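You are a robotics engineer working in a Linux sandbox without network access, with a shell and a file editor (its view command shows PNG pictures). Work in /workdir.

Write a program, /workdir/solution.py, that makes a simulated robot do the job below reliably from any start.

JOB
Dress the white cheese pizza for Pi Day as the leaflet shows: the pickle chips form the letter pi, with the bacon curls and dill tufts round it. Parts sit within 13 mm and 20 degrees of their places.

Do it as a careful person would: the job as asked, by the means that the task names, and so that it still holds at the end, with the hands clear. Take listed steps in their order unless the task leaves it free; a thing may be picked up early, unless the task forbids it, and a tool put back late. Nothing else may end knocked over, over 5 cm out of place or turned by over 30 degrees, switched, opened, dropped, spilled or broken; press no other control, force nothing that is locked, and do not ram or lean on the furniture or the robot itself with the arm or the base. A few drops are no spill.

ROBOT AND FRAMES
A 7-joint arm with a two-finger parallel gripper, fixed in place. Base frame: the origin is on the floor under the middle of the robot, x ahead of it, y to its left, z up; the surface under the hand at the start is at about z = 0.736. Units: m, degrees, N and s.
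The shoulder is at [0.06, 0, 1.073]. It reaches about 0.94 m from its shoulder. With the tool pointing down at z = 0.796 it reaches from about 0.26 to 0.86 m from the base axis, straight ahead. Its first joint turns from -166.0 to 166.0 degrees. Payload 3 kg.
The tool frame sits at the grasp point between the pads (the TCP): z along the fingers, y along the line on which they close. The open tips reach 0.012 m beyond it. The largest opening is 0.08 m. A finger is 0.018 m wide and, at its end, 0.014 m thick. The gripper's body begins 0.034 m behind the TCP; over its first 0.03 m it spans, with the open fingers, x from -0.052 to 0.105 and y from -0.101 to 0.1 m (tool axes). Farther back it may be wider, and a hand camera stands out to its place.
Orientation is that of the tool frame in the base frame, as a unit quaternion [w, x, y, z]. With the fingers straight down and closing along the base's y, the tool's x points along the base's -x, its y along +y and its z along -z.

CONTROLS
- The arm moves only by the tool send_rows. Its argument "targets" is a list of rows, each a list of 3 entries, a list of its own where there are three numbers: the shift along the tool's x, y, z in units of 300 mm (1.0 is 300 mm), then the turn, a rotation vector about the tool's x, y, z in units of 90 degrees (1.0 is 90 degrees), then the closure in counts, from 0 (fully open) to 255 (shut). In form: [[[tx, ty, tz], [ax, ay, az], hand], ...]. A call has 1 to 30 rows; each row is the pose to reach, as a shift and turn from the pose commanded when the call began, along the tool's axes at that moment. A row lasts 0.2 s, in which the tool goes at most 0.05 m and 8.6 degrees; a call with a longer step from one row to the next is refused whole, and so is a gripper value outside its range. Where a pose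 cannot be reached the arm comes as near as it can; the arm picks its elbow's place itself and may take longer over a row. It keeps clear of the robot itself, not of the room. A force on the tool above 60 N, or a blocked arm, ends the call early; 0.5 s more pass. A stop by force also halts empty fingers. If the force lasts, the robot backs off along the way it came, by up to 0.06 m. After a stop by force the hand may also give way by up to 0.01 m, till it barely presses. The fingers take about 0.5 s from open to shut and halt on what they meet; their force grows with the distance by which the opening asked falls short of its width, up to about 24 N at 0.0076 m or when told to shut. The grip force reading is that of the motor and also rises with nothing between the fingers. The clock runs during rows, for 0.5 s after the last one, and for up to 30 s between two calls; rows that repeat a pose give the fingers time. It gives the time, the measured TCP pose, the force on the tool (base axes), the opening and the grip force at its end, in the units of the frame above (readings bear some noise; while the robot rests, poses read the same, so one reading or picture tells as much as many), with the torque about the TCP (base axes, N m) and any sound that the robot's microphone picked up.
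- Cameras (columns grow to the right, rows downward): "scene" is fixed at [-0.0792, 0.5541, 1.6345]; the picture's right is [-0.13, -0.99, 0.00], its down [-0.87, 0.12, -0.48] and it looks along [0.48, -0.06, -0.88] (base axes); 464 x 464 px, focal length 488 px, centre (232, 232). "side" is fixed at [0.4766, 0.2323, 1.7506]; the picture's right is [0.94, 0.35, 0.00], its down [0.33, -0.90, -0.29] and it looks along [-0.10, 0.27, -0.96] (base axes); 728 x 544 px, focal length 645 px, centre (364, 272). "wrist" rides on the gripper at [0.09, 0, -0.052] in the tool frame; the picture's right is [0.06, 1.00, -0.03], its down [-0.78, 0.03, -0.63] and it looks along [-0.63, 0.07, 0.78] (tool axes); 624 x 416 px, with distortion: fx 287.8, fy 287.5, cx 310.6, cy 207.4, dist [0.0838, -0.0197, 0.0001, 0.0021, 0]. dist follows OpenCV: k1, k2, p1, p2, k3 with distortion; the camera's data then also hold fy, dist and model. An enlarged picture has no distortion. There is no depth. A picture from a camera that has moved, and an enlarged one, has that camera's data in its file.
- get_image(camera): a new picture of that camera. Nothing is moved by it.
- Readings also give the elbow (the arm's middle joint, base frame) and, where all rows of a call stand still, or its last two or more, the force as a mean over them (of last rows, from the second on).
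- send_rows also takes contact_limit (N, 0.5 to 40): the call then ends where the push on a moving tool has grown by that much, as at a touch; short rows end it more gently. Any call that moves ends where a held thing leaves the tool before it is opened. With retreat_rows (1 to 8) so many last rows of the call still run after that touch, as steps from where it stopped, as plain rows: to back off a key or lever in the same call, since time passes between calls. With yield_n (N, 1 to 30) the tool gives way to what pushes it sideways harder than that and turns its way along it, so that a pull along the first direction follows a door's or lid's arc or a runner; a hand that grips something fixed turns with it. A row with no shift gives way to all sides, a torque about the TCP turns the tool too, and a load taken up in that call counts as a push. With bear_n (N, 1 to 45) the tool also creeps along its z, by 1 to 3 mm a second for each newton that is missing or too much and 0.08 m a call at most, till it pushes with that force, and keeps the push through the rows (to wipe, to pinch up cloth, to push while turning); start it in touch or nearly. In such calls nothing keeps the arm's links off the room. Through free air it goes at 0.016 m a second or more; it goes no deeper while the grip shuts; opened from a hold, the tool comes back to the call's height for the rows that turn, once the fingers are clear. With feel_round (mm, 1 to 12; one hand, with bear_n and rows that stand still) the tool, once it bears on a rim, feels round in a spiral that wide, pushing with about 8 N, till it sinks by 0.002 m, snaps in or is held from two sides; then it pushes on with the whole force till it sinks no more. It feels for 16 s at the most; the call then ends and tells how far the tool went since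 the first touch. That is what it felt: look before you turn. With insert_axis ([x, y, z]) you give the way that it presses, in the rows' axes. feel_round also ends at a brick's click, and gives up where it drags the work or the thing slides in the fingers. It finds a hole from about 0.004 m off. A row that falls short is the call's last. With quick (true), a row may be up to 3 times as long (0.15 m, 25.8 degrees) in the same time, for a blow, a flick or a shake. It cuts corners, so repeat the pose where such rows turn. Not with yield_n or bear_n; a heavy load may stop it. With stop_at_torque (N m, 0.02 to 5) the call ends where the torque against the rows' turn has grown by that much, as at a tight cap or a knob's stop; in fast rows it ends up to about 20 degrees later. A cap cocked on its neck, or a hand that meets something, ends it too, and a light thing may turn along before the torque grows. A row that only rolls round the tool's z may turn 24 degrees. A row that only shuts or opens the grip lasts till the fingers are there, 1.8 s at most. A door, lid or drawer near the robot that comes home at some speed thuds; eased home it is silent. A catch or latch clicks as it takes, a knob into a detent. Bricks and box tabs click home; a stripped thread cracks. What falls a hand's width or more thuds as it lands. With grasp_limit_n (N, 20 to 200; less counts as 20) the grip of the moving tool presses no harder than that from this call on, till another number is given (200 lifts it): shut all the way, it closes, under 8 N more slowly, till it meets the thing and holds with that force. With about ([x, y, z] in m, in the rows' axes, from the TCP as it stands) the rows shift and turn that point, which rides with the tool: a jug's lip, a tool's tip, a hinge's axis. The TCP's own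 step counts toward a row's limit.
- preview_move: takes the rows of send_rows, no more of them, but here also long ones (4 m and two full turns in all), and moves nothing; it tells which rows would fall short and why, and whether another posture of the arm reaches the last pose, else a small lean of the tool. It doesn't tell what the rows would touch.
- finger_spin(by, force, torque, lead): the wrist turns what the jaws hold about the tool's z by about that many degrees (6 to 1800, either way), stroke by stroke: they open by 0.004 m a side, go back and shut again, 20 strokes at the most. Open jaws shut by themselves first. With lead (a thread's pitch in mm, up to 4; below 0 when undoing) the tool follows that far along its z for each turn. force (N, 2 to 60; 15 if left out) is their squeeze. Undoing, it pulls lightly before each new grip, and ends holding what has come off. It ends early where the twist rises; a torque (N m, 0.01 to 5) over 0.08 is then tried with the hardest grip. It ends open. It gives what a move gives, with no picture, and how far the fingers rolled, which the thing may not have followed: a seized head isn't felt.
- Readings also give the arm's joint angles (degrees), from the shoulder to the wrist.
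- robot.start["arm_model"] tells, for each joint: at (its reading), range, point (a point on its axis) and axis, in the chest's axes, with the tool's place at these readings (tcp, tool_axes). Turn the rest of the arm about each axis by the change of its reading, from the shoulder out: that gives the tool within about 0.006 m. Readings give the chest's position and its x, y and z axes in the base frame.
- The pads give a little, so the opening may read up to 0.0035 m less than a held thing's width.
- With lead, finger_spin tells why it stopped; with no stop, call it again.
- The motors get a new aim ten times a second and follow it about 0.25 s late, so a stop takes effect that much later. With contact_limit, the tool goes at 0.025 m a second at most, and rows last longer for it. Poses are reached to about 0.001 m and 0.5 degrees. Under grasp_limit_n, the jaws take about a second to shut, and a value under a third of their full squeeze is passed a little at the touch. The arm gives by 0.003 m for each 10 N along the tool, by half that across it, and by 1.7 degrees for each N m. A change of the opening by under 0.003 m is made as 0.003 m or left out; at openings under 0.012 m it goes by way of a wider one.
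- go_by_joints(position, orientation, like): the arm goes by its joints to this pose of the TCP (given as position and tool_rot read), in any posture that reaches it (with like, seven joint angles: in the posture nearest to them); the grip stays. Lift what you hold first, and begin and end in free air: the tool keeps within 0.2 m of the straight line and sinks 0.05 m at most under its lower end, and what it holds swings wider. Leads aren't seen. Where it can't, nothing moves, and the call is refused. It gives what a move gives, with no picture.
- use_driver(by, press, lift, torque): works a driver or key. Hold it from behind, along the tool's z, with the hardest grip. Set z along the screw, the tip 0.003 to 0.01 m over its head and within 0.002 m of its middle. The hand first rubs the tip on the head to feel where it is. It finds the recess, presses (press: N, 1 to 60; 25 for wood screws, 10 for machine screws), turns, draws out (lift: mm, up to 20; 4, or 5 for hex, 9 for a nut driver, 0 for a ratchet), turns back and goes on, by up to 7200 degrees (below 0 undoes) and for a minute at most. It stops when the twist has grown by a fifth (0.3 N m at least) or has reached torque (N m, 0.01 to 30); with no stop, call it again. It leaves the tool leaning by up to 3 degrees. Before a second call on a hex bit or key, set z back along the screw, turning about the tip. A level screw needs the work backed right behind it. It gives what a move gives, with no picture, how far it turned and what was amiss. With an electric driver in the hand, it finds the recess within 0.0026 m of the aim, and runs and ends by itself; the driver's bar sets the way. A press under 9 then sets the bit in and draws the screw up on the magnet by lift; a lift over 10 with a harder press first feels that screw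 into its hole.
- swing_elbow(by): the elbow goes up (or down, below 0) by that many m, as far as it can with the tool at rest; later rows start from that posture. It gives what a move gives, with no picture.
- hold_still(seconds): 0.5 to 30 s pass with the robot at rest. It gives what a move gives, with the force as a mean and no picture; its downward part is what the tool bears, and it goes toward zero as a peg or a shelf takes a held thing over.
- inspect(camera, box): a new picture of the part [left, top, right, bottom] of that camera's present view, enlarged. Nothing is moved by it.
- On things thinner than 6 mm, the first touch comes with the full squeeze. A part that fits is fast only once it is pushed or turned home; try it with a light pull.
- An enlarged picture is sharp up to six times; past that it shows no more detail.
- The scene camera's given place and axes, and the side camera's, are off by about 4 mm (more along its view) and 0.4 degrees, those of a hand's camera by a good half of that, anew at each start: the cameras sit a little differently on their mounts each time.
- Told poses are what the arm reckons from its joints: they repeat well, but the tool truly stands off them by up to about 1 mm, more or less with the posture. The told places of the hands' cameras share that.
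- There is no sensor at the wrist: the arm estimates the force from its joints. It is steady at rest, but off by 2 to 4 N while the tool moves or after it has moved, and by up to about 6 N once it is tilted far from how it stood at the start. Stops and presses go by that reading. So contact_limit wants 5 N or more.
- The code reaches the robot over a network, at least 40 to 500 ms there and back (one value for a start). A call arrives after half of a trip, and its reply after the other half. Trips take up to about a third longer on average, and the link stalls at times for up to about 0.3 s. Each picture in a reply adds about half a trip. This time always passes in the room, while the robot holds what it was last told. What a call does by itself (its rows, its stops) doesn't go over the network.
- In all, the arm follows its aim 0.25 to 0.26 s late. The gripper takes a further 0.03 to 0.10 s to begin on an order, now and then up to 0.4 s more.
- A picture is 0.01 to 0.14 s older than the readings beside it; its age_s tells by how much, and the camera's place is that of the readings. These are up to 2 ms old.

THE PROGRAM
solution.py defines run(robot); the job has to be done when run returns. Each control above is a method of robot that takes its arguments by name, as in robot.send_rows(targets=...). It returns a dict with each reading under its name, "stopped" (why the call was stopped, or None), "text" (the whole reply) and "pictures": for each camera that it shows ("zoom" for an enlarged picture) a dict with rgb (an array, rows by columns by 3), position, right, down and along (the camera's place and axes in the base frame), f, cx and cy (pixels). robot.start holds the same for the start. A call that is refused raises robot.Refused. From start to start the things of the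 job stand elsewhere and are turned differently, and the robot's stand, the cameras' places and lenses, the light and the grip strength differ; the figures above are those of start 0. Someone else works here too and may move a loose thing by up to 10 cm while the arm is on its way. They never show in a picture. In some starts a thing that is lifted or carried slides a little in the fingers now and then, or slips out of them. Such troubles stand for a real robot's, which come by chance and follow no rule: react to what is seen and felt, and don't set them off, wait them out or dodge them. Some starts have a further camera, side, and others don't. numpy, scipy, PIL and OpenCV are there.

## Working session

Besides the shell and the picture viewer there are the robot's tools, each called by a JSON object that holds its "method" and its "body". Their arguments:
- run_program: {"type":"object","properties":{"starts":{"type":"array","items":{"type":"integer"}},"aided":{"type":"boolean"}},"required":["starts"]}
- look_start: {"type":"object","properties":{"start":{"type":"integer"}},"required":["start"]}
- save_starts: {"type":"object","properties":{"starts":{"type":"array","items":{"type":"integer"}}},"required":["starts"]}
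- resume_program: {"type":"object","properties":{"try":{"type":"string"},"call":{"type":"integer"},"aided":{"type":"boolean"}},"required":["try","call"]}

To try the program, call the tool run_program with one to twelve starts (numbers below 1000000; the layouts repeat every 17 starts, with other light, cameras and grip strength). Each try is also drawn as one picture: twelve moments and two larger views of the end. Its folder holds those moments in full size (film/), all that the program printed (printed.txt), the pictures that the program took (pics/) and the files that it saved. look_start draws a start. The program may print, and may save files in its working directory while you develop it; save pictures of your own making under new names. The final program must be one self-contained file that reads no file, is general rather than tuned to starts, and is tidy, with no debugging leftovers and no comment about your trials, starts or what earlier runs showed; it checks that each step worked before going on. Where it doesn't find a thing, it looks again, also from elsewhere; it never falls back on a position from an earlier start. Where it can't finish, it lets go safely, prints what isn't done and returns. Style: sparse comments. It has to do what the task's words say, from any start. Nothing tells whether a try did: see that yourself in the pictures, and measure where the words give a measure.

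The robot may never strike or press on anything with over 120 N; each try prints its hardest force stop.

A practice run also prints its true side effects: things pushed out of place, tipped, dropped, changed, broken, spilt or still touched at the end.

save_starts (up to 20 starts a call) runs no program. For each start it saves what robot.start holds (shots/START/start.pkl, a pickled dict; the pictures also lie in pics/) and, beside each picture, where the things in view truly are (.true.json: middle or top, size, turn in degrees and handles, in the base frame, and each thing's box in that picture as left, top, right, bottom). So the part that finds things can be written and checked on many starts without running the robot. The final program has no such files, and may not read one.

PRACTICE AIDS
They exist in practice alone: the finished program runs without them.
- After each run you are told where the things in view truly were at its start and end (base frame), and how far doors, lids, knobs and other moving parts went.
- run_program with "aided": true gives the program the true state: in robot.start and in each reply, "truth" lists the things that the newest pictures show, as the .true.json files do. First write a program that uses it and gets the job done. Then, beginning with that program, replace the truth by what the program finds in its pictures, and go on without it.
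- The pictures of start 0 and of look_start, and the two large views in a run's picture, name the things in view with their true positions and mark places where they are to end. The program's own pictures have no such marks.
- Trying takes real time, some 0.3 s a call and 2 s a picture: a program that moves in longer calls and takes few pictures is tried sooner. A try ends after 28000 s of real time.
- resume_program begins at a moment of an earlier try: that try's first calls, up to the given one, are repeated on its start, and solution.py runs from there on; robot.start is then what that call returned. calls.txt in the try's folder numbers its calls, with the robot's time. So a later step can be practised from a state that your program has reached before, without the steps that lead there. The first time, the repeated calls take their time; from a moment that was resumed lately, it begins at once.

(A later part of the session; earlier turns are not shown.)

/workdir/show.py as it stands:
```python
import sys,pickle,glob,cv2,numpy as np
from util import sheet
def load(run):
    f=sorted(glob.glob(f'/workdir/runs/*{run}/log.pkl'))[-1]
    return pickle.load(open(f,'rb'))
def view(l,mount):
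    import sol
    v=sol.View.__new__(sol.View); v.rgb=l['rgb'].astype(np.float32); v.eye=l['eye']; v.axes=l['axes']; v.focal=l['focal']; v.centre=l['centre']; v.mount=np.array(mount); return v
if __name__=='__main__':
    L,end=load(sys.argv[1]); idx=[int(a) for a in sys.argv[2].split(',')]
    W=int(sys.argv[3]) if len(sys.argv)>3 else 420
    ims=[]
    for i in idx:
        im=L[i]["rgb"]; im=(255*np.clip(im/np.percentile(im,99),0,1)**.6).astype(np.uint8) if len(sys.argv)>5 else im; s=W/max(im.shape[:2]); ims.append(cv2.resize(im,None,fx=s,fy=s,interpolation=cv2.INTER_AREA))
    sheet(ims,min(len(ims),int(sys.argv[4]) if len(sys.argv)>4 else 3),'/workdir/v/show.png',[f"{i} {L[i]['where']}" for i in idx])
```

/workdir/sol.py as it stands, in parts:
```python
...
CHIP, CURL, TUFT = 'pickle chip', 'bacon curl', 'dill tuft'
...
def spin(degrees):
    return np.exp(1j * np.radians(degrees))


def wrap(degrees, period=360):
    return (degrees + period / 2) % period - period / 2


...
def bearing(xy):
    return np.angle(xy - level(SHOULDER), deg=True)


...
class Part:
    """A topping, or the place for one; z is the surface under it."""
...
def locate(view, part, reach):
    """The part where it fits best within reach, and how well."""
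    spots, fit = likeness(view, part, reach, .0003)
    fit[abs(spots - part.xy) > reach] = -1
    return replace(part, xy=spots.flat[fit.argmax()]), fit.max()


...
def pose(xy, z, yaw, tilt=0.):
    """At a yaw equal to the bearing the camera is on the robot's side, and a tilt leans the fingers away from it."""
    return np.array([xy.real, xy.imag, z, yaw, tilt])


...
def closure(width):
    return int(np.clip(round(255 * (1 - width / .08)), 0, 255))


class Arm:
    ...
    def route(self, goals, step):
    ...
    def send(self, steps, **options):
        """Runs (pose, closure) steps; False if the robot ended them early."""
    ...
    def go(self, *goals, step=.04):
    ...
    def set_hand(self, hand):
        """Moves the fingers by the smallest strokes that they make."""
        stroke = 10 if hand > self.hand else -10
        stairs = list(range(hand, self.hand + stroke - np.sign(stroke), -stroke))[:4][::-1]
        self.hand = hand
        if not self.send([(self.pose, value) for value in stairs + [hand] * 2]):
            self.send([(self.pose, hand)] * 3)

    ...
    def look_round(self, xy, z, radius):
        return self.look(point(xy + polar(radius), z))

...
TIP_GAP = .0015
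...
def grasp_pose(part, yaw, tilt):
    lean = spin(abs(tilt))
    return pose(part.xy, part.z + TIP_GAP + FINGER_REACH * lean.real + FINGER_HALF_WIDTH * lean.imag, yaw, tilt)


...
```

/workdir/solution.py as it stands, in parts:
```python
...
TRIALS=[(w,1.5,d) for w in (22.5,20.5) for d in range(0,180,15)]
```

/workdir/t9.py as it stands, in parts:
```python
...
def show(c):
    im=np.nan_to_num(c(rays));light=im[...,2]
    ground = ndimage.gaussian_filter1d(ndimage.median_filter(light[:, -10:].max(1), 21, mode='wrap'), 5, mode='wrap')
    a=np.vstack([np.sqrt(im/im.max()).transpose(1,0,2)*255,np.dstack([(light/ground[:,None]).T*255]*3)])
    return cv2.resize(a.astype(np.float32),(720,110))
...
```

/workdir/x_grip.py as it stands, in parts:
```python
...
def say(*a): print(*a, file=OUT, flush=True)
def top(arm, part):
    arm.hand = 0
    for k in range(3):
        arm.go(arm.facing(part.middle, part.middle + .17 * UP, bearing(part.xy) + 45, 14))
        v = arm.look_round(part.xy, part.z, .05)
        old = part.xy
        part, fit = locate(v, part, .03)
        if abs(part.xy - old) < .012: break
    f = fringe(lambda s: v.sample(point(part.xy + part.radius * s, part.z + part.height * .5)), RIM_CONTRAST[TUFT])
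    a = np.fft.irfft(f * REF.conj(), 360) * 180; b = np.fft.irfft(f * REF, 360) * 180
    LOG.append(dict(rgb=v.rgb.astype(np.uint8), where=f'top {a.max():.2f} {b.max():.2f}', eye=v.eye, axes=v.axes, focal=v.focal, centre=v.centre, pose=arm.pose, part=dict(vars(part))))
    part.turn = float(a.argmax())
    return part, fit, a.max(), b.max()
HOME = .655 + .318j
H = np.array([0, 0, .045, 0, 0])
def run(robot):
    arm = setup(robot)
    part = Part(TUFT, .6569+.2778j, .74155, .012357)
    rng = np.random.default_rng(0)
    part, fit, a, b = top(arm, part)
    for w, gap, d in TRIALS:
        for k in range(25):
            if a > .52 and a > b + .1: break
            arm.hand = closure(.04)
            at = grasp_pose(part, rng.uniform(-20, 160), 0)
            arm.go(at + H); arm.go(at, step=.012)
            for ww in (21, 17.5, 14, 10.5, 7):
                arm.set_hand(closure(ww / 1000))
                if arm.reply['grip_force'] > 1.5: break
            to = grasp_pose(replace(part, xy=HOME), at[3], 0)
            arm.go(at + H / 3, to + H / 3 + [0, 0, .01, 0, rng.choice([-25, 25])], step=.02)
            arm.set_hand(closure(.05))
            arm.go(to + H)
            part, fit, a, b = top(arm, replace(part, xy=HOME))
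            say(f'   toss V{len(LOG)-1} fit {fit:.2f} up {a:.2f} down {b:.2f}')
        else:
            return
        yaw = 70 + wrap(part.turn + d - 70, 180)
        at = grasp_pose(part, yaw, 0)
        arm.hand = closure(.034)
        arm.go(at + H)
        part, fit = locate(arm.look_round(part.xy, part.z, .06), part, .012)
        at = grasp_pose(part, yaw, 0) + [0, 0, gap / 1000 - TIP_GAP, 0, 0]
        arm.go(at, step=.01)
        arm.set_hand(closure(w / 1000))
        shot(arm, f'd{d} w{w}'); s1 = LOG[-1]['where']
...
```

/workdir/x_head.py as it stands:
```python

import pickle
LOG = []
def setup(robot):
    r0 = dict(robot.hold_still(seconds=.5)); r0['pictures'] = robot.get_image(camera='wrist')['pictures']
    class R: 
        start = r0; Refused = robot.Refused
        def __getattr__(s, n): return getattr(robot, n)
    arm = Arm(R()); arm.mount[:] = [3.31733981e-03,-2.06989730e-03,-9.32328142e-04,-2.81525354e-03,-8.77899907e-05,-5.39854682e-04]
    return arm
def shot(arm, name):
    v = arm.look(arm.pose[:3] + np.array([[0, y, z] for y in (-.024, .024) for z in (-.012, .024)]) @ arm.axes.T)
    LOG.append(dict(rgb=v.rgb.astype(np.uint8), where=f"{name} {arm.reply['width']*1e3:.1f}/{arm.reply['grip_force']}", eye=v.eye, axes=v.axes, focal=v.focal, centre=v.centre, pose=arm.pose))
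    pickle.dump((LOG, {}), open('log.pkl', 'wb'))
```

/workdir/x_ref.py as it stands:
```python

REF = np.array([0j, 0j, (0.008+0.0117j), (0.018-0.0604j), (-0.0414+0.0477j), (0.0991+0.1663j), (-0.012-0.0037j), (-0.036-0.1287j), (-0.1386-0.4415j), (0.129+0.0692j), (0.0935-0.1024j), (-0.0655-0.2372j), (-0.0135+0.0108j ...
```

{"method": "resume_program", "body": {"try": "017_start33", "call": 279}}

```text
start 33: the program crashed; ended at 576 s after 109 calls; force stops 0; side effects: pi dill is still touched; picture: runs/020_start33/film.png
truly, at the start (base frame, m): pickle chip middle [0.238, 0.563, 0.745], turned -24.0 degrees; pickle chip middle [0.189, 0.588, 0.745], turned -72.0 degrees; pickle chip middle [0.144, 0.614, 0.745], turned 168.0 degrees; pickle chip middle [0.101, 0.641, 0.745], turned -126.0 degrees; pickle chip middle [0.264, 0.61, 0.745], turned 113.0 degrees; pickle chip middle [0.219, 0.634, 0.745], turned -32.0 degrees; pickle chip middle [0.172, 0.66, 0.745], turned -10.0 degrees; pickle chip middle [0.126, 0.69, 0.745], turned 173.0 degrees; pickle chip middle [0.292, 0.656, 0.745], turned -128.0 degrees; pickle chip middle [0.246, 0.682, 0.745], turned 157.0 degrees; pickle chip middle [0.198, 0.706, 0.745], turned -29.0 degrees; pickle chip middle [0.152, 0.734, 0.745], turned -93.0 degrees; pickle chip middle [0.318, 0.701, 0.745], turned -156.0 degrees; bacon curl middle [0.622, 0.307, 0.748], turned 3.0 degrees; bacon curl middle [0.659, 0.348, 0.748], turned -53.0 degrees; bacon curl middle [0.731, 0.418, 0.748], turned 8.0 degrees
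truly, at the end (base frame, m): pickle chip middle [0.474, 0.56, 0.766], turned -7.0 degrees; pickle chip middle [0.473, 0.527, 0.766], turned -8.0 degrees; pickle chip middle [0.505, 0.555, 0.766], turned 174.0 degrees; pickle chip middle [0.538, 0.553, 0.766], turned 174.0 degrees; pickle chip middle [0.53, 0.52, 0.766], turned 172.0 degrees; pickle chip middle [0.443, 0.563, 0.766], turned -7.0 degrees; pickle chip middle [0.569, 0.547, 0.766], turned -6.0 degrees; pickle chip middle [0.468, 0.494, 0.766], turned 173.0 degrees; pickle chip middle [0.526, 0.489, 0.766], turned 176.0 degrees; pickle chip middle [0.526, 0.457, 0.766], turned 171.0 degrees; pickle chip middle [0.42, 0.541, 0.766], turned -7.0 degrees; pickle chip middle [0.456, 0.466, 0.766], turned 175.0 degrees; pickle chip middle [0.555, 0.442, 0.766], turned 174.0 degrees; bacon curl middle [0.427, 0.483, 0.769], turned -6.0 degrees; bacon curl middle [0.512, 0.592, 0.769], turned -5.0 degrees; bacon curl middle [0.577, 0.478, 0.769], turned -6.0 degrees
Traceback (most recent call last):
  File "solution.py", line 1200, in run
    arm.go(at + H); arm.go(at, step=.012)
                    ~~~~~~^^^^^^^^^^^^^^^
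  File "solution.py", line 601, in go
    raise Trouble('the hand met something')
<run_path>.Trouble: the hand met something
```

```bash
cd /workdir && cat runs/020_start33/trace.txt
```

```text
V1 gap 1.5 d0 w22.5 22.3/0.0 up 22.3/0.1 -> off 2.1 dturn 0 up 0.68 down 0.31
V4 gap 1.5 d15 w22.5 22.8/0.0 up 22.8/0.1 -> off 2.3 dturn -2 up 0.68 down 0.33
V7 gap 1.5 d30 w22.5 22.9/0.1 up 22.9/0.0 -> off 18.2 dturn -17 up 0.70 down 0.34
V10 gap 1.5 d45 w22.5 22.4/0.0 up 22.4/0.2 -> off 0.6 dturn 4 up 0.71 down 0.32
V13 gap 1.5 d60 w22.5 22.3/0.1 up 22.3/0.2 -> off 1.2 dturn 2 up 0.72 down 0.34
V16 gap 1.5 d75 w22.5 22.2/0.2 up 22.2/0.3 -> off 0.4 dturn 3 up 0.71 down 0.33
V19 gap 1.5 d90 w22.5 22.2/0.1 up 22.2/0.1 -> off 24.5 dturn 107 up 0.33 down 0.70
```

```bash
cd /workdir && python show.py 020_start33 1,4,7,10,13,16,19,2,5,8,11,14,17,20 260 7 g
```

```text
(no output)
```

View /workdir/v/show.png

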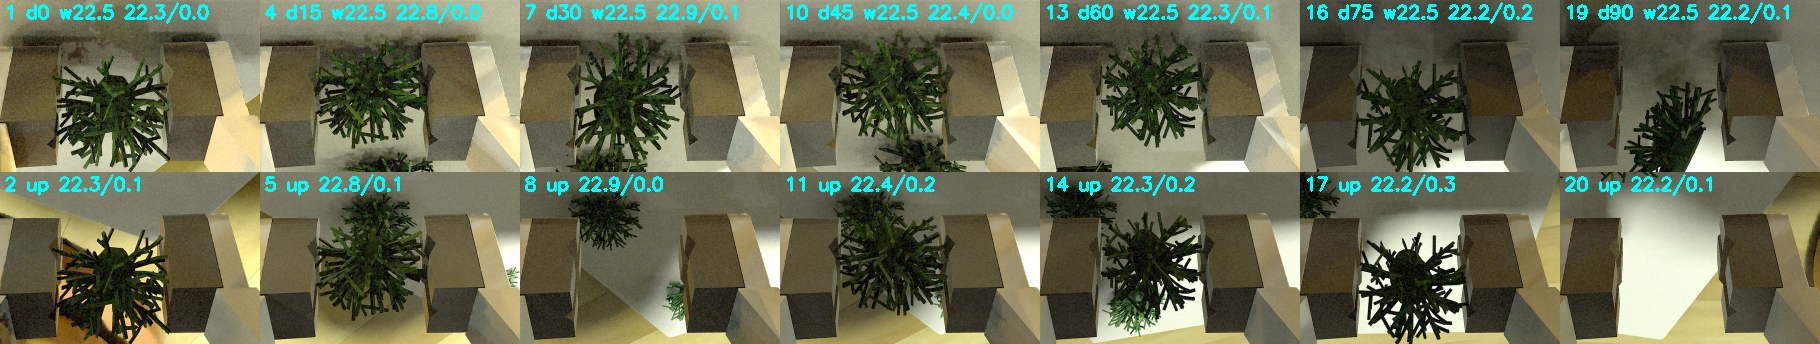

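```bash
cd /workdir && python - <<'E'
s=open('x_grip.py').read()
s=s.replace("""            arm.go(at + H); arm.go(at, step=.012)
""","""            arm.go(at + H)
            down(arm, at - [0, 0, .009 * (k % 2), 0, 0]); at = arm.pose + [0, 0, .002 * bool(arm.reply['stopped']), 0, 0]; arm.go(at)
""")
s=s.replace("HOME = ","""def down(arm, at, step=.004):
    arm.send([(p, arm.hand) for p in arm.route([at], step)], contact_limit=5)
def feel(arm):
    part, fit, a, b = top(arm, Part(TUFT, .7139+.3183j, .74155, .012357))
    for yaw in (20, 110):
        for overlap in (12, 7, 4, 2.5, 1):
            part, fit, a, b = top(arm, part)
            arm.hand = 240
            at = pose(part.xy + spin(yaw) * (part.radius + .009 - overlap / 1000), part.z + .012, yaw)
            arm.go(at + H, at + H / 2.5)
            down(arm, at + [0, 0, .001, 0, 0], .0008)
            say(f'feel yaw {yaw} turn {part.turn} up {a:.2f} overlap {overlap} height {(arm.pose[2] - at[2]) * 1e3:.1f}', bool(arm.reply['stopped']), np.round(part.xy, 4))
            arm.go(at + H)
HOME = """)
s=s.replace("    rng = np.random","    if FEEL: feel(arm)\n    rng = np.random")
s=s.replace("HOME = .655 + .318j","HOME = .650 + .313j")
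open('x_grip.py','w').write(s)
E
(cat sol.py x_head.py x_ref.py x_grip.py; echo "FEEL=True; TRIALS=[(w,1.5,d) for w in (23.3,21.5) for d in range(0,180,15)]") > solution.py
```

```text
(no output)
```

{"method": "resume_program", "body": {"try": "017_start33", "call": 279}}

```text
start 33: the program crashed; ended at 424 s after 7 calls; force stops 0; side effects: none; picture: runs/021_start33/film.png
truly, at the start (base frame, m): pickle chip middle [0.238, 0.563, 0.745], turned -24.0 degrees; pickle chip middle [0.189, 0.588, 0.745], turned -72.0 degrees; pickle chip middle [0.144, 0.614, 0.745], turned 168.0 degrees; pickle chip middle [0.101, 0.641, 0.745], turned -126.0 degrees; pickle chip middle [0.264, 0.61, 0.745], turned 113.0 degrees; pickle chip middle [0.219, 0.634, 0.745], turned -32.0 degrees; pickle chip middle [0.172, 0.66, 0.745], turned -10.0 degrees; pickle chip middle [0.126, 0.69, 0.745], turned 173.0 degrees; pickle chip middle [0.292, 0.656, 0.745], turned -128.0 degrees; pickle chip middle [0.246, 0.682, 0.745], turned 157.0 degrees; pickle chip middle [0.198, 0.706, 0.745], turned -29.0 degrees; pickle chip middle [0.152, 0.734, 0.745], turned -93.0 degrees; pickle chip middle [0.318, 0.701, 0.745], turned -156.0 degrees; bacon curl middle [0.622, 0.307, 0.748], turned 3.0 degrees; bacon curl middle [0.659, 0.348, 0.748], turned -53.0 degrees; bacon curl middle [0.731, 0.418, 0.748], turned 8.0 degrees
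truly, at the end (base frame, m): pickle chip middle [0.474, 0.56, 0.766], turned -7.0 degrees; pickle chip middle [0.473, 0.527, 0.766], turned -8.0 degrees; pickle chip middle [0.505, 0.555, 0.766], turned 174.0 degrees; pickle chip middle [0.538, 0.553, 0.766], turned 174.0 degrees; pickle chip middle [0.53, 0.52, 0.766], turned 172.0 degrees; pickle chip middle [0.443, 0.563, 0.766], turned -7.0 degrees; pickle chip middle [0.569, 0.547, 0.766], turned -6.0 degrees; pickle chip middle [0.468, 0.494, 0.766], turned 173.0 degrees; pickle chip middle [0.526, 0.489, 0.766], turned 176.0 degrees; pickle chip middle [0.526, 0.457, 0.766], turned 171.0 degrees; pickle chip middle [0.42, 0.541, 0.766], turned -7.0 degrees; pickle chip middle [0.456, 0.466, 0.766], turned 175.0 degrees; pickle chip middle [0.555, 0.442, 0.766], turned 174.0 degrees; bacon curl middle [0.427, 0.483, 0.769], turned -6.0 degrees; bacon curl middle [0.512, 0.592, 0.769], turned -5.0 degrees; bacon curl middle [0.577, 0.478, 0.769], turned -6.0 degrees
Traceback (most recent call last):
  File "solution.py", line 1206, in run
    if FEEL: feel(arm)
             ~~~~^^^^^
  File "solution.py", line 1191, in feel
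    part, fit, a, b = top(arm, Part(TUFT, .7139+.3183j, .74155, .012357))
                      ~~~^^^^^^^^^^^^^^^^^^^^^^^^^^^^^^^^^^^^^^^^^^^^^^^^
  File "solution.py", line 1178, in top
    arm.go(arm.facing(part.middle, part.middle + .17 * UP, bearing(part.xy) + 45, 14))
    ~~~~~~^^^^^^^^^^^^^^^^^^^^^^^^^^^^^^^^^^^^^^^^^^^^^^^^^^^^^^^^^^^^^^^^^^^^^^^^^^^^
  File "solution.py", line 603, in go
    raise Trouble('the arm did not get where it had to')
<run_path>.Trouble: the arm did not get where it had to
```

```bash
cd /workdir && cat runs/021_start33/trace.txt
```

```text
(no output)
```

```bash
cd /workdir && sed -i 's/Part(TUFT, .7139+.3183j/Part(TUFT, .6569+.2778j/; s/bearing(part.xy) + 45, 14/bearing(part.xy) + 100, 14/; s/for yaw in (20, 110)/for yaw in (-50, 20)/' x_grip.py && (cat sol.py x_head.py x_ref.py x_grip.py; echo "FEEL=True; TRIALS=[(w,1.5,d) for w in (23.3,21.5) for d in range(0,180,15)]") > solution.py
```

```text
(no output)
```

{"method": "resume_program", "body": {"try": "017_start33", "call": 279}}

```text
start 33: the program ran to its end; ended at 1100 s after 375 calls; force stops 0; side effects: none; picture: runs/022_start33/film.png
truly, at the start (base frame, m): pickle chip middle [0.238, 0.563, 0.745], turned -24.0 degrees; pickle chip middle [0.189, 0.588, 0.745], turned -72.0 degrees; pickle chip middle [0.144, 0.614, 0.745], turned 168.0 degrees; pickle chip middle [0.101, 0.641, 0.745], turned -126.0 degrees; pickle chip middle [0.264, 0.61, 0.745], turned 113.0 degrees; pickle chip middle [0.219, 0.634, 0.745], turned -32.0 degrees; pickle chip middle [0.172, 0.66, 0.745], turned -10.0 degrees; pickle chip middle [0.126, 0.69, 0.745], turned 173.0 degrees; pickle chip middle [0.292, 0.656, 0.745], turned -128.0 degrees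; pickle chip middle [0.246, 0.682, 0.745], turned 157.0 degrees; pickle chip middle [0.198, 0.706, 0.745], turned -29.0 degrees; pickle chip middle [0.152, 0.734, 0.745], turned -93.0 degrees; pickle chip middle [0.318, 0.701, 0.745], turned -156.0 degrees; bacon curl middle [0.622, 0.307, 0.748], turned 3.0 degrees; bacon curl middle [0.659, 0.348, 0.748], turned -53.0 degrees; bacon curl middle [0.731, 0.418, 0.748], turned 8.0 degrees
truly, at the end (base frame, m): pickle chip middle [0.474, 0.56, 0.766], turned -7.0 degrees; pickle chip middle [0.473, 0.527, 0.766], turned -8.0 degrees; pickle chip middle [0.505, 0.555, 0.766], turned 174.0 degrees; pickle chip middle [0.538, 0.553, 0.766], turned 174.0 degrees; pickle chip middle [0.53, 0.52, 0.766], turned 172.0 degrees; pickle chip middle [0.443, 0.563, 0.766], turned -7.0 degrees; pickle chip middle [0.569, 0.547, 0.766], turned -6.0 degrees; pickle chip middle [0.468, 0.494, 0.766], turned 173.0 degrees; pickle chip middle [0.526, 0.489, 0.766], turned 176.0 degrees; pickle chip middle [0.526, 0.457, 0.766], turned 171.0 degrees; pickle chip middle [0.42, 0.541, 0.766], turned -7.0 degrees; pickle chip middle [0.456, 0.466, 0.766], turned 175.0 degrees; pickle chip middle [0.555, 0.442, 0.766], turned 174.0 degrees; bacon curl middle [0.427, 0.483, 0.769], turned -6.0 degrees; bacon curl middle [0.512, 0.592, 0.769], turned -5.0 degrees; bacon curl middle [0.577, 0.478, 0.769], turned -6.0 degrees
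```

```bash
cd /workdir && cat runs/022_start33/trace.txt
```

```text
feel yaw -50 turn 295.0 up 0.39 overlap 12 height 12.5 True (0.6578+0.2763j)
feel yaw -50 turn 295.0 up 0.47 overlap 7 height 12.6 True (0.6581+0.2763j)
feel yaw -50 turn 160.0 up 0.59 overlap 4 height 12.6 True (0.6581+0.2769j)
feel yaw -50 turn 160.0 up 0.50 overlap 2.5 height 0.7 False (0.6581+0.2769j)
feel yaw -50 turn 159.0 up 0.56 overlap 1 height 1.0 False (0.6572+0.2778j)
feel yaw 20 turn 159.0 up 0.69 overlap 12 height 12.6 True (0.6569+0.2778j)
feel yaw 20 turn 159.0 up 0.71 overlap 7 height 12.6 True (0.6569+0.2781j)
feel yaw 20 turn 159.0 up 0.66 overlap 4 height 12.8 True (0.6575+0.2781j)
feel yaw 20 turn 158.0 up 0.62 overlap 2.5 height 1.7 False (0.6572+0.2781j)
feel yaw 20 turn 159.0 up 0.79 overlap 1 height 1.5 False (0.6524+0.2751j)
V12 gap 1.5 d0 w23.3 22.9/0.1 up 22.9/0.2 -> off 39.5 dturn 139 up 0.25 down 0.36
   toss V15 fit 0.79 up 0.31 down 0.50
   toss V16 fit 0.86 up 0.41 down 0.75
   toss V17 fit 0.85 up 0.43 down 0.62
   toss V18 fit 0.86 up 0.37 down 0.65
   toss V19 fit 0.86 up 0.40 down 0.77
   toss V20 fit 0.87 up 0.41 down 0.69
   toss V21 fit 0.86 up 0.45 down 0.69
   toss V22 fit 0.86 up 0.40 down 0.72
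   toss V23 fit 0.87 up 0.38 down 0.70
   toss V24 fit 0.87 up 0.42 down 0.74
   toss V25 fit 0.86 up 0.37 down 0.75
   toss V26 fit 0.87 up 0.40 down 0.72
   toss V27 fit 0.86 up 0.43 down 0.73
   toss V28 fit 0.86 up 0.41 down 0.74
   toss V29 fit 0.86 up 0.39 down 0.69
   toss V30 fit 0.86 up 0.42 down 0.60
   toss V31 fit 0.87 up 0.41 down 0.75
   toss V32 fit 0.86 up 0.40 down 0.68
   toss V33 fit 0.86 up 0.41 down 0.68
   toss V34 fit 0.87 up 0.41 down 0.67
   toss V35 fit 0.86 up 0.46 down 0.72
   toss V36 fit 0.86 up 0.40 down 0.70
   toss V37 fit 0.86 up 0.45 down 0.75
   toss V38 fit 0.86 up 0.39 down 0.57
   toss V39 fit 0.85 up 0.34 down 0.38
```

```bash
cd /workdir && python - <<'E'
s=open('x_grip.py').read()
s=s.replace("bearing(part.xy) + 100, 14","bearing(part.xy) + (45 if abs(part.xy) < .74 else 150), 14")
s=s.replace("part.turn = float(a.argmax())","part.turn = float((a if a.max() > b.max() else b).argmax())")
s=s.replace("if a > .52 and a > b + .1: break","if max(a, b) > .5: break")
s=s.replace(" - [0, 0, .009 * (k % 2), 0, 0]","")
open('x_grip.py','w').write(s)
E
(cat sol.py x_head.py x_ref.py x_grip.py; echo "FEEL=False; TRIALS=[(w,g,d) for d in (10,50,95,140) for g in (.4,4,6.5) for w in (22.5,21,19.7)]") > solution.py
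```

```text
(no output)
```

{"method": "resume_program", "body": {"try": "017_start33", "call": 279}}

```text
start 33: the program ran to its end; ended at 1229 s after 545 calls; force stops 0; side effects: none; picture: runs/023_start33/film.png
truly, at the start (base frame, m): pickle chip middle [0.238, 0.563, 0.745], turned -24.0 degrees; pickle chip middle [0.189, 0.588, 0.745], turned -72.0 degrees; pickle chip middle [0.144, 0.614, 0.745], turned 168.0 degrees; pickle chip middle [0.101, 0.641, 0.745], turned -126.0 degrees; pickle chip middle [0.264, 0.61, 0.745], turned 113.0 degrees; pickle chip middle [0.219, 0.634, 0.745], turned -32.0 degrees; pickle chip middle [0.172, 0.66, 0.745], turned -10.0 degrees; pickle chip middle [0.126, 0.69, 0.745], turned 173.0 degrees; pickle chip middle [0.292, 0.656, 0.745], turned -128.0 degrees; pickle chip middle [0.246, 0.682, 0.745], turned 157.0 degrees; pickle chip middle [0.198, 0.706, 0.745], turned -29.0 degrees; pickle chip middle [0.152, 0.734, 0.745], turned -93.0 degrees; pickle chip middle [0.318, 0.701, 0.745], turned -156.0 degrees; bacon curl middle [0.622, 0.307, 0.748], turned 3.0 degrees; bacon curl middle [0.659, 0.348, 0.748], turned -53.0 degrees; bacon curl middle [0.731, 0.418, 0.748], turned 8.0 degrees
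truly, at the end (base frame, m): pickle chip middle [0.474, 0.56, 0.766], turned -7.0 degrees; pickle chip middle [0.473, 0.527, 0.766], turned -8.0 degrees; pickle chip middle [0.505, 0.555, 0.766], turned 174.0 degrees; pickle chip middle [0.538, 0.553, 0.766], turned 174.0 degrees; pickle chip middle [0.53, 0.52, 0.766], turned 172.0 degrees; pickle chip middle [0.443, 0.563, 0.766], turned -7.0 degrees; pickle chip middle [0.569, 0.547, 0.766], turned -6.0 degrees; pickle chip middle [0.468, 0.494, 0.766], turned 173.0 degrees; pickle chip middle [0.526, 0.489, 0.766], turned 176.0 degrees; pickle chip middle [0.526, 0.457, 0.766], turned 171.0 degrees; pickle chip middle [0.42, 0.541, 0.766], turned -7.0 degrees; pickle chip middle [0.456, 0.466, 0.766], turned 175.0 degrees; pickle chip middle [0.555, 0.442, 0.766], turned 174.0 degrees; bacon curl middle [0.427, 0.483, 0.769], turned -6.0 degrees; bacon curl middle [0.512, 0.592, 0.769], turned -5.0 degrees; bacon curl middle [0.577, 0.478, 0.769], turned -6.0 degrees
```

```bash
cd /workdir && cat runs/023_start33/trace.txt
```

```text
V1 gap 0.4 d10 w22.5 22.3/0.0 up 22.3/0.1 -> off 2.8 dturn -7 up 0.63 down 0.45
V4 gap 0.4 d10 w21 20.8/0.0 up 20.8/0.1 -> off 19.6 dturn -10 up 0.38 down 0.72
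V7 gap 0.4 d10 w19.7 21.0/6.5 up 20.9/6.0 -> off 2.8 dturn -2 up 0.39 down 0.73
V10 gap 4 d10 w22.5 22.7/0.1 up 22.7/0.1 -> off 3.6 dturn -4 up 0.38 down 0.72
V13 gap 4 d10 w21 22.2/4.2 up 21.3/0.0 -> off 3.4 dturn -5 up 0.39 down 0.73
V16 gap 4 d10 w19.7 20.6/4.3 up 19.6/0.0 -> off 1.9 dturn -16 up 0.34 down 0.73
V19 gap 6.5 d10 w22.5 20.8/3.2 up 23.6/0.1 -> off 1.9 dturn -5 up 0.33 down 0.74
V22 gap 6.5 d10 w21 21.5/2.2 up 21.0/0.0 -> off 7.8 dturn -13 up 0.38 down 0.72
V25 gap 6.5 d10 w19.7 20.2/3.4 up 19.5/0.0 -> off 7.3 dturn -6 up 0.38 down 0.74
V28 gap 0.4 d50 w22.5 22.9/3.5 up 22.1/0.1 -> off 2.3 dturn 8 up 0.32 down 0.74
V31 gap 0.4 d50 w21 21.8/4.1 up 21.7/3.8 -> off 3.8 dturn 7 up 0.34 down 0.74
V34 gap 0.4 d50 w19.7 21.9/13.5 up 21.7/12.1 -> off 1.7 dturn 2 up 0.33 down 0.73
V37 gap 4 d50 w22.5 23.2/4.2 up 22.3/0.1 -> off 2.1 dturn 1 up 0.33 down 0.73
V40 gap 4 d50 w21 22.0/4.3 up 21.1/0.0 -> off 1.5 dturn 5 up 0.35 down 0.74
V43 gap 4 d50 w19.7 21.0/7.0 up 20.2/0.0 -> off 14.1 dturn 7 up 0.34 down 0.71
V46 gap 6.5 d50 w22.5 22.6/1.7 up 22.2/0.2 -> off 25.8 dturn 6 up 0.38 down 0.71
V49 gap 6.5 d50 w21 21.5/1.5 up 20.9/0.0 -> off 1.3 dturn 3 up 0.38 down 0.71
V52 gap 6.5 d50 w19.7 20.4/2.3 up 19.7/0.0 -> off 18.4 dturn 124 up 0.69 down 0.33
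V55 gap 0.4 d95 w22.5 22.8/0.0 up 22.8/0.1 -> off 3.6 dturn -158 up 0.38 down 0.73
V58 gap 0.4 d95 w21 22.1/4.7 up 21.2/0.2 -> off 2.4 dturn 1 up 0.34 down 0.73
V61 gap 0.4 d95 w19.7 20.9/6.3 up 20.9/6.2 -> off 2.3 dturn -7 up 0.37 down 0.74
V64 gap 4 d95 w22.5 23.9/4.5 up 22.9/0.1 -> off 7.6 dturn -6 up 0.36 down 0.74
V67 gap 4 d95 w21 22.0/4.0 up 21.2/0.2 -> off 2.1 dturn -2 up 0.36 down 0.76
V70 gap 4 d95 w19.7 20.1/5.7 up 18.8/0.2 -> off 2.2 dturn -7 up 0.37 down 0.75
V73 gap 6.5 d95 w22.5 22.8/2.2 up 22.3/0.0 -> off 1.2 dturn -1 up 0.36 down 0.76
V76 gap 6.5 d95 w21 21.5/2.7 up 20.8/0.1 -> off 1.5 dturn -6 up 0.37 down 0.75
V79 gap 6.5 d95 w19.7 20.6/4.4 up 19.8/0.0 -> off 1.5 dturn -2 up 0.38 down 0.74
V82 gap 0.4 d140 w22.5 21.7/6.4 up 21.7/6.1 -> off 2.0 dturn 4 up 0.37 down 0.76
V85 gap 0.4 d140 w21 21.8/4.8 up 21.7/4.1 -> off 1.3 dturn 3 up 0.38 down 0.76
V88 gap 0.4 d140 w19.7 21.6/9.9 up 21.6/9.2 -> off 3.0 dturn 3 up 0.37 down 0.75
V91 gap 4 d140 w22.5 21.5/3.9 up 23.6/0.1 -> off 0.9 dturn 6 up 0.35 down 0.76
V94 gap 4 d140 w21 21.1/0.1 up 21.1/0.1 -> off 2.4 dturn 3 up 0.34 down 0.75
V97 gap 4 d140 w19.7 20.8/6.1 up 19.2/0.0 -> off 14.8 dturn 9 up 0.34 down 0.74
V100 gap 6.5 d140 w22.5 20.6/0.7 up 23.6/0.0 -> off 18.8 dturn 6 up 0.33 down 0.73
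V103 gap 6.5 d140 w21 21.5/2.0 up 21.0/0.0 -> off 21.8 dturn 6 up 0.35 down 0.74
V106 gap 6.5 d140 w19.7 20.1/3.6 up 19.2/0.1 -> off 26.6 dturn 5 up 0.32 down 0.72
```

```bash
cd /workdir && python show.py 023_start33 1,4,7,28,31,34,55,58,2,5,8,29,32,35,56,59,61,82,85,88,10,13,37,94,62,83,86,89,11,14,38,95 235 8 g
```

```text
(no output)
```

View /workdir/v/show.png

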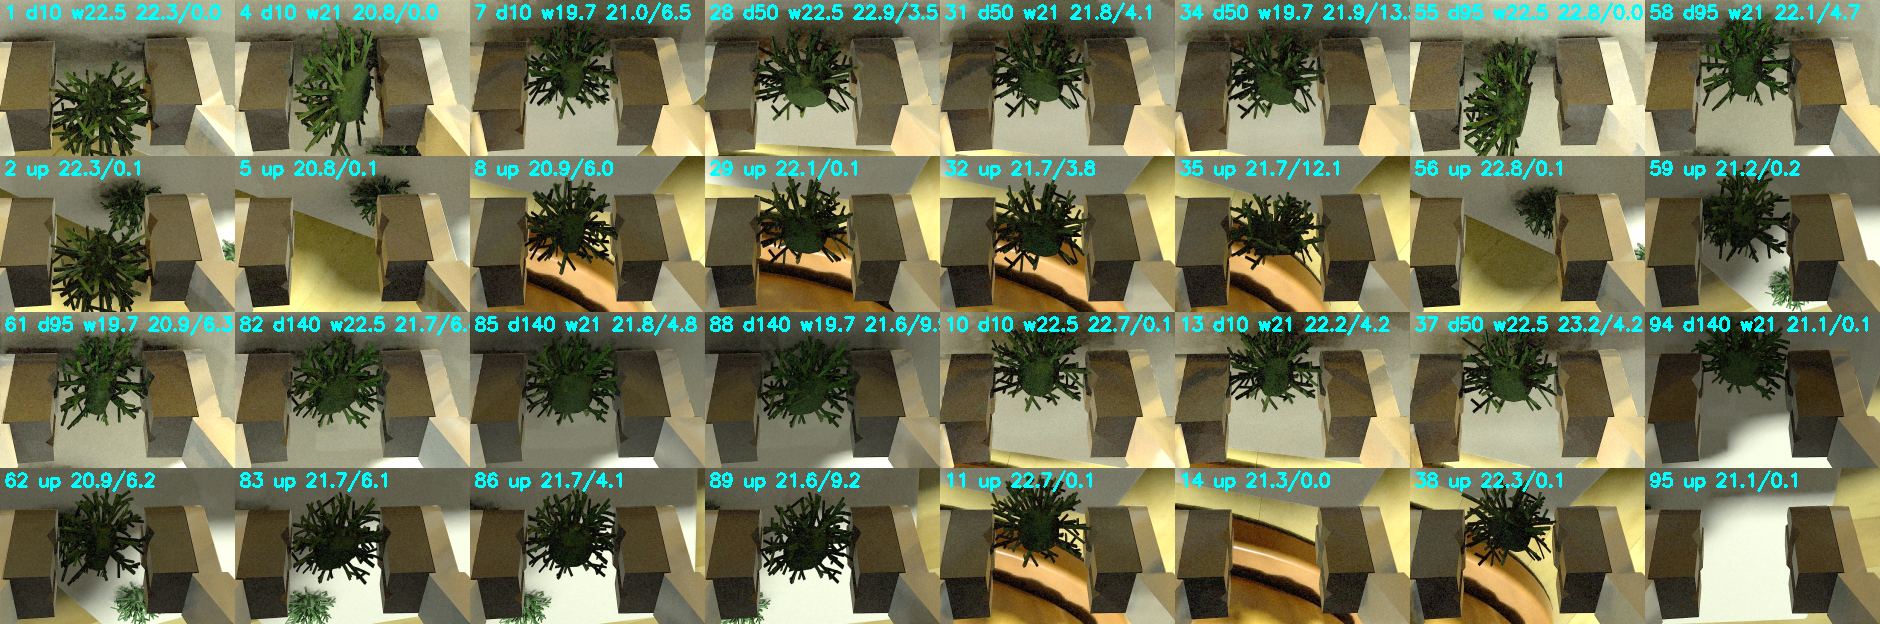

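```bash
cd /workdir && python - <<'E'
s=open('x_grip.py').read()
s=s.replace("        yaw = 70 + wrap","        if b > a: return\n        yaw = 70 + wrap")
open('x_grip.py','w').write(s)
E
(cat sol.py x_head.py x_ref.py x_grip.py; echo "FEEL=False; TRIALS=[(w,g,d) for g in (5.7,7,4.5,8.3) for w in (21,20.2,22) for d in (10,50,95,140)]") > solution.py
```

```text
(no output)
```

{"method": "resume_program", "body": {"try": "017_start33", "call": 279}}

```text
start 33: the program ran to its end; ended at 1086 s after 472 calls; force stops 0; side effects: none; picture: runs/024_start33/film.png
truly, at the start (base frame, m): pickle chip middle [0.238, 0.563, 0.745], turned -24.0 degrees; pickle chip middle [0.189, 0.588, 0.745], turned -72.0 degrees; pickle chip middle [0.144, 0.614, 0.745], turned 168.0 degrees; pickle chip middle [0.101, 0.641, 0.745], turned -126.0 degrees; pickle chip middle [0.264, 0.61, 0.745], turned 113.0 degrees; pickle chip middle [0.219, 0.634, 0.745], turned -32.0 degrees; pickle chip middle [0.172, 0.66, 0.745], turned -10.0 degrees; pickle chip middle [0.126, 0.69, 0.745], turned 173.0 degrees; pickle chip middle [0.292, 0.656, 0.745], turned -128.0 degrees; pickle chip middle [0.246, 0.682, 0.745], turned 157.0 degrees; pickle chip middle [0.198, 0.706, 0.745], turned -29.0 degrees; pickle chip middle [0.152, 0.734, 0.745], turned -93.0 degrees; pickle chip middle [0.318, 0.701, 0.745], turned -156.0 degrees; bacon curl middle [0.622, 0.307, 0.748], turned 3.0 degrees; bacon curl middle [0.659, 0.348, 0.748], turned -53.0 degrees; bacon curl middle [0.731, 0.418, 0.748], turned 8.0 degrees
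truly, at the end (base frame, m): pickle chip middle [0.474, 0.56, 0.766], turned -7.0 degrees; pickle chip middle [0.473, 0.527, 0.766], turned -8.0 degrees; pickle chip middle [0.505, 0.555, 0.766], turned 174.0 degrees; pickle chip middle [0.538, 0.553, 0.766], turned 174.0 degrees; pickle chip middle [0.53, 0.52, 0.766], turned 172.0 degrees; pickle chip middle [0.443, 0.563, 0.766], turned -7.0 degrees; pickle chip middle [0.569, 0.547, 0.766], turned -6.0 degrees; pickle chip middle [0.468, 0.494, 0.766], turned 173.0 degrees; pickle chip middle [0.526, 0.489, 0.766], turned 176.0 degrees; pickle chip middle [0.526, 0.457, 0.766], turned 171.0 degrees; pickle chip middle [0.42, 0.541, 0.766], turned -7.0 degrees; pickle chip middle [0.456, 0.466, 0.766], turned 175.0 degrees; pickle chip middle [0.555, 0.442, 0.766], turned 174.0 degrees; bacon curl middle [0.427, 0.483, 0.769], turned -6.0 degrees; bacon curl middle [0.512, 0.592, 0.769], turned -5.0 degrees; bacon curl middle [0.577, 0.478, 0.769], turned -6.0 degrees
```

```bash
cd /workdir && cat runs/024_start33/trace.txt
```

```text
V1 gap 5.7 d10 w21 21.3/0.0 up 21.3/0.2 -> off 77.2 dturn 78 up 0.32 down 0.44
   toss V4 fit 0.37 up 0.33 down 0.37
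   toss V5 fit 0.36 up 0.31 down 0.29
   toss V6 fit 0.39 up 0.33 down 0.34
   toss V7 fit 0.40 up 0.30 down 0.30
   toss V8 fit 0.41 up 0.42 down 0.30
   toss V9 fit 0.37 up 0.25 down 0.24
   toss V10 fit 0.37 up 0.36 down 0.34
   toss V11 fit 0.37 up 0.41 down 0.32
   toss V12 fit 0.38 up 0.34 down 0.35
   toss V13 fit 0.36 up 0.36 down 0.29
   toss V14 fit 0.40 up 0.32 down 0.37
   toss V15 fit 0.38 up 0.29 down 0.42
   toss V16 fit 0.36 up 0.25 down 0.26
   toss V17 fit 0.41 up 0.37 down 0.35
   toss V18 fit 0.43 up 0.28 down 0.34
   toss V19 fit 0.41 up 0.25 down 0.30
   toss V20 fit 0.39 up 0.36 down 0.37
   toss V21 fit 0.38 up 0.32 down 0.46
   toss V22 fit 0.41 up 0.33 down 0.36
   toss V23 fit 0.38 up 0.30 down 0.24
   toss V24 fit 0.35 up 0.30 down 0.30
   toss V25 fit 0.39 up 0.27 down 0.34
   toss V26 fit 0.40 up 0.32 down 0.32
   toss V27 fit 0.36 up 0.37 down 0.33
   toss V28 fit 0.38 up 0.36 down 0.34
```

```bash
cd /workdir && python show.py 024_start33 0,1,2,3 440 4 g && python - <<'E'
import cv2,glob,numpy as np
a=cv2.imread('/workdir/v/show.png'); f=sorted(glob.glob('/workdir/runs/024_start33/film/*.png'))[-1]; b=cv2.imread(f)
b=cv2.resize(b,None,fx=500/b.shape[0],fy=500/b.shape[0]); b=np.pad(b,((0,0),(0,max(0,a.shape[1]-b.shape[1])),(0,0)))[:,:a.shape[1]]
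cv2.imwrite('/workdir/v/show.png',np.vstack([a,b]))
E
```

```text
Traceback (most recent call last):
  File "/workdir/show.py", line 14, in <module>
    im=L[i]["rgb"]; im=(255*np.clip(im/np.percentile(im,99),0,1)**.6).astype(np.uint8) if len(sys.argv)>5 else im; s=W/max(im.shape[:2]); ims.append(cv2.resize(im,None,fx=s,fy=s,interpolation=cv2.INTER_AREA))
       ~^^^
IndexError: list index out of range
```

View /workdir/v/show.png

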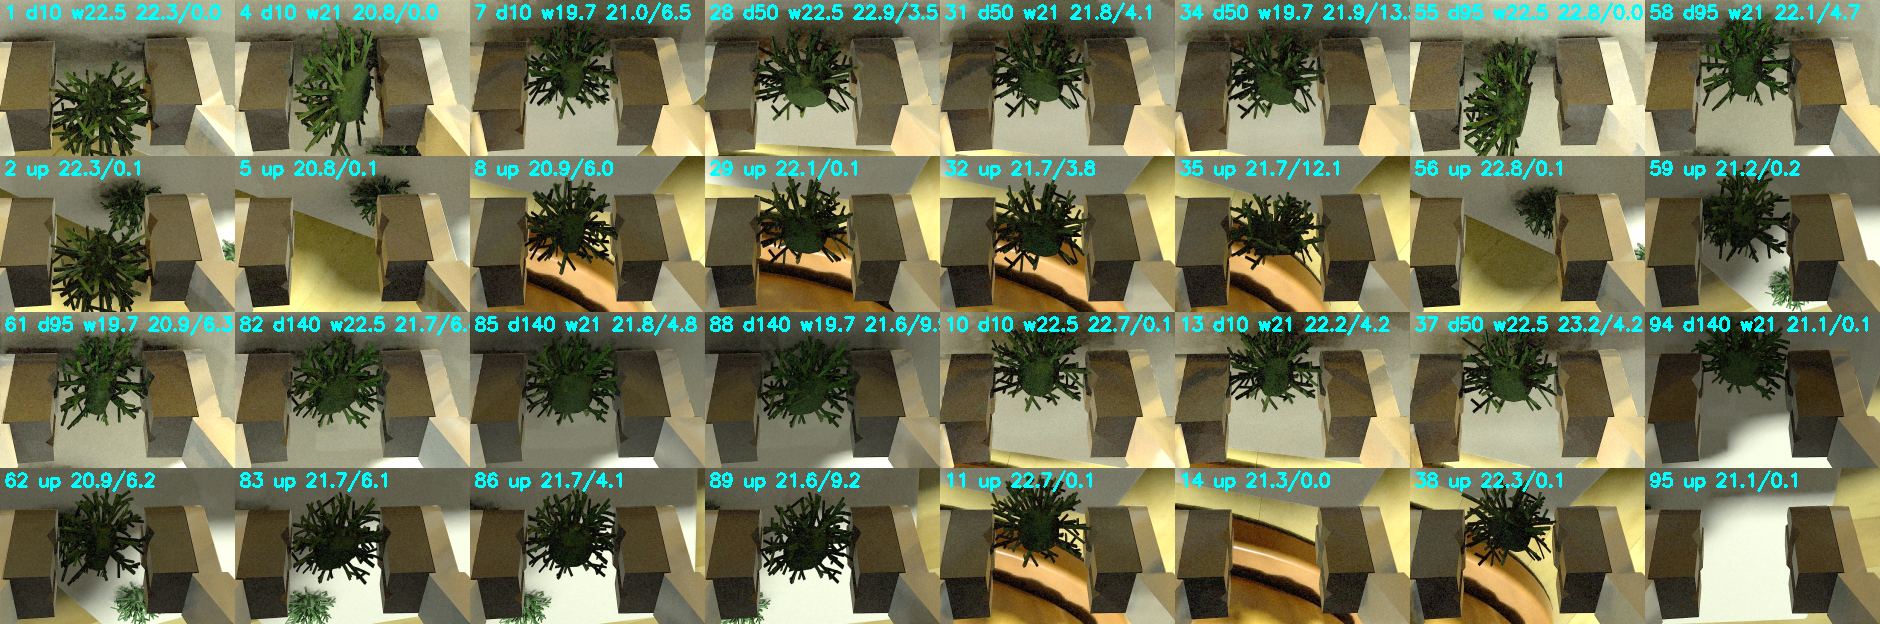

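```bash
cd /workdir && python show.py 024_start33 1,2 440 4 g && python - <<'E'
import cv2,glob,numpy as np
a=cv2.imread('/workdir/v/show.png'); f=sorted(glob.glob('/workdir/runs/024_start33/film/*.png'))[-1]; b=cv2.imread(f)
b=cv2.resize(b,None,fx=420/b.shape[0],fy=420/b.shape[0]); a=np.pad(a,((0,b.shape[0]-a.shape[0]),(0,0),(0,0)))
cv2.imwrite('/workdir/v/show.png',np.hstack([a,b]))
E
```

```text
(no output)
```

View /workdir/v/show.png

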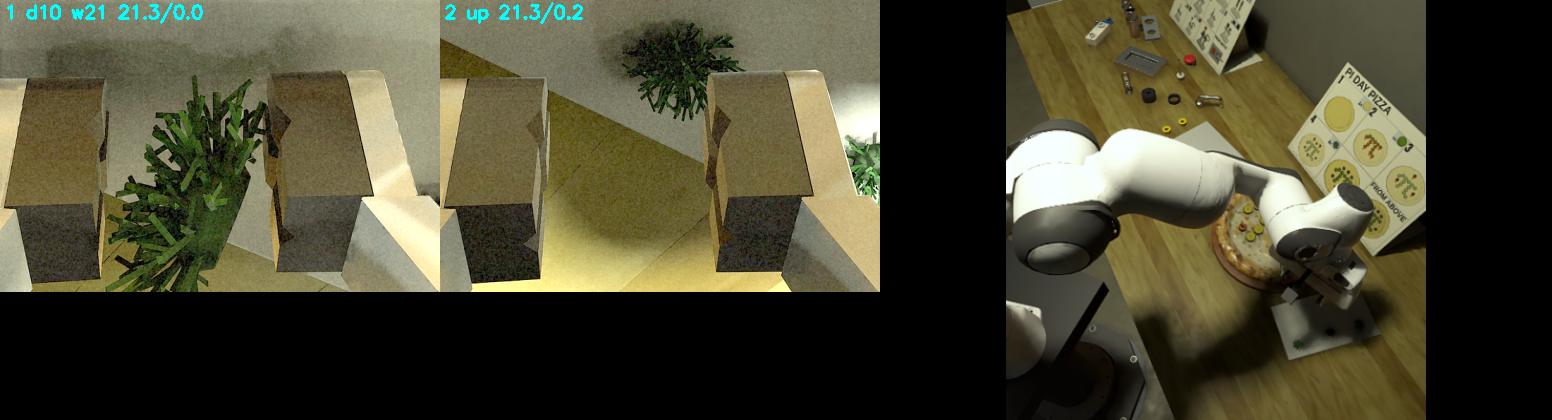

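```bash
cd /workdir && python - <<'E'
s=open('x_grip.py').read()
s=s[:s.index("def feel(")]+'''
H = np.array([0, 0, .045, 0, 0])
def run(robot):
    arm = setup(robot)
    todo = list(TRIALS)
    for home in (.6569+.2778j, .7139+.3183j):
        part, fit, a, b = top(arm, Part(TUFT, home, .74155, .012357))
        while todo and a > .45 and a > b:
            w, gap, d = todo.pop(0)
            yaw = 70 + wrap(part.turn + d - 70, 180)
            at = grasp_pose(part, yaw, 0)
            arm.hand = closure(.034)
            arm.go(at + H)
            part, fit = locate(arm.look_round(part.xy, part.z, .06), part, .012)
            at = grasp_pose(part, yaw, 0) + [0, 0, gap / 1000 - TIP_GAP, 0, 0]
            arm.go(at, step=.01)
            if w > 0: arm.set_hand(closure(w / 1000))
            else:
                arm.hand = closure(-w / 1000); arm.send([(arm.pose, arm.hand)] * 4, grasp_limit_n=20)
            shot(arm, f'd{d} w{w}'); s1 = LOG[-1]['where']
            to = np.r_[home.real, home.imag, at[2], at[3] + 20, 0]
            arm.go(at + H, step=.01); arm.go(to + H)
            shot(arm, 'up'); s2 = LOG[-1]['where']
            down(arm, to + [0, 0, .0007, 0, 0])
            arm.set_hand(closure(.032))
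            arm.go(to + H, step=.01)
            old = part.turn
            part, fit, a, b = top(arm, replace(part, xy=home))
            say(f'V{len(LOG)-3} gap {gap} {s1} {s2} -> off {abs(part.xy - home)*1e3:.1f} dturn {wrap(part.turn - old - 20):.0f} up {a:.2f} down {b:.2f}')
    pickle.dump((LOG, {}), open('log.pkl', 'wb'))
'''
open('x_grip.py','w').write(s)
E
(cat sol.py x_head.py x_ref.py x_grip.py; echo "TRIALS=[(w,1.5,d) for d in (50,140,60,130,40,150) for w in (22,21,20,-20)]") > solution.py
```

```text
(no output)
```

{"method": "resume_program", "body": {"try": "017_start33", "call": 279}}

```text
start 33: the program ran to its end; ended at 749 s after 205 calls; force stops 0; side effects: none; picture: runs/025_start33/film.png
truly, at the start (base frame, m): pickle chip middle [0.238, 0.563, 0.745], turned -24.0 degrees; pickle chip middle [0.189, 0.588, 0.745], turned -72.0 degrees; pickle chip middle [0.144, 0.614, 0.745], turned 168.0 degrees; pickle chip middle [0.101, 0.641, 0.745], turned -126.0 degrees; pickle chip middle [0.264, 0.61, 0.745], turned 113.0 degrees; pickle chip middle [0.219, 0.634, 0.745], turned -32.0 degrees; pickle chip middle [0.172, 0.66, 0.745], turned -10.0 degrees; pickle chip middle [0.126, 0.69, 0.745], turned 173.0 degrees; pickle chip middle [0.292, 0.656, 0.745], turned -128.0 degrees; pickle chip middle [0.246, 0.682, 0.745], turned 157.0 degrees; pickle chip middle [0.198, 0.706, 0.745], turned -29.0 degrees; pickle chip middle [0.152, 0.734, 0.745], turned -93.0 degrees; pickle chip middle [0.318, 0.701, 0.745], turned -156.0 degrees; bacon curl middle [0.622, 0.307, 0.748], turned 3.0 degrees; bacon curl middle [0.659, 0.348, 0.748], turned -53.0 degrees; bacon curl middle [0.731, 0.418, 0.748], turned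 8.0 degrees
truly, at the end (base frame, m): pickle chip middle [0.474, 0.56, 0.766], turned -7.0 degrees; pickle chip middle [0.473, 0.527, 0.766], turned -8.0 degrees; pickle chip middle [0.505, 0.555, 0.766], turned 174.0 degrees; pickle chip middle [0.538, 0.553, 0.766], turned 174.0 degrees; pickle chip middle [0.53, 0.52, 0.766], turned 172.0 degrees; pickle chip middle [0.443, 0.563, 0.766], turned -7.0 degrees; pickle chip middle [0.569, 0.547, 0.766], turned -6.0 degrees; pickle chip middle [0.468, 0.494, 0.766], turned 173.0 degrees; pickle chip middle [0.526, 0.489, 0.766], turned 176.0 degrees; pickle chip middle [0.526, 0.457, 0.766], turned 171.0 degrees; pickle chip middle [0.42, 0.541, 0.766], turned -7.0 degrees; pickle chip middle [0.456, 0.466, 0.766], turned 175.0 degrees; pickle chip middle [0.555, 0.442, 0.766], turned 174.0 degrees; bacon curl middle [0.427, 0.483, 0.769], turned -6.0 degrees; bacon curl middle [0.512, 0.592, 0.769], turned -5.0 degrees; bacon curl middle [0.577, 0.478, 0.769], turned -6.0 degrees
```

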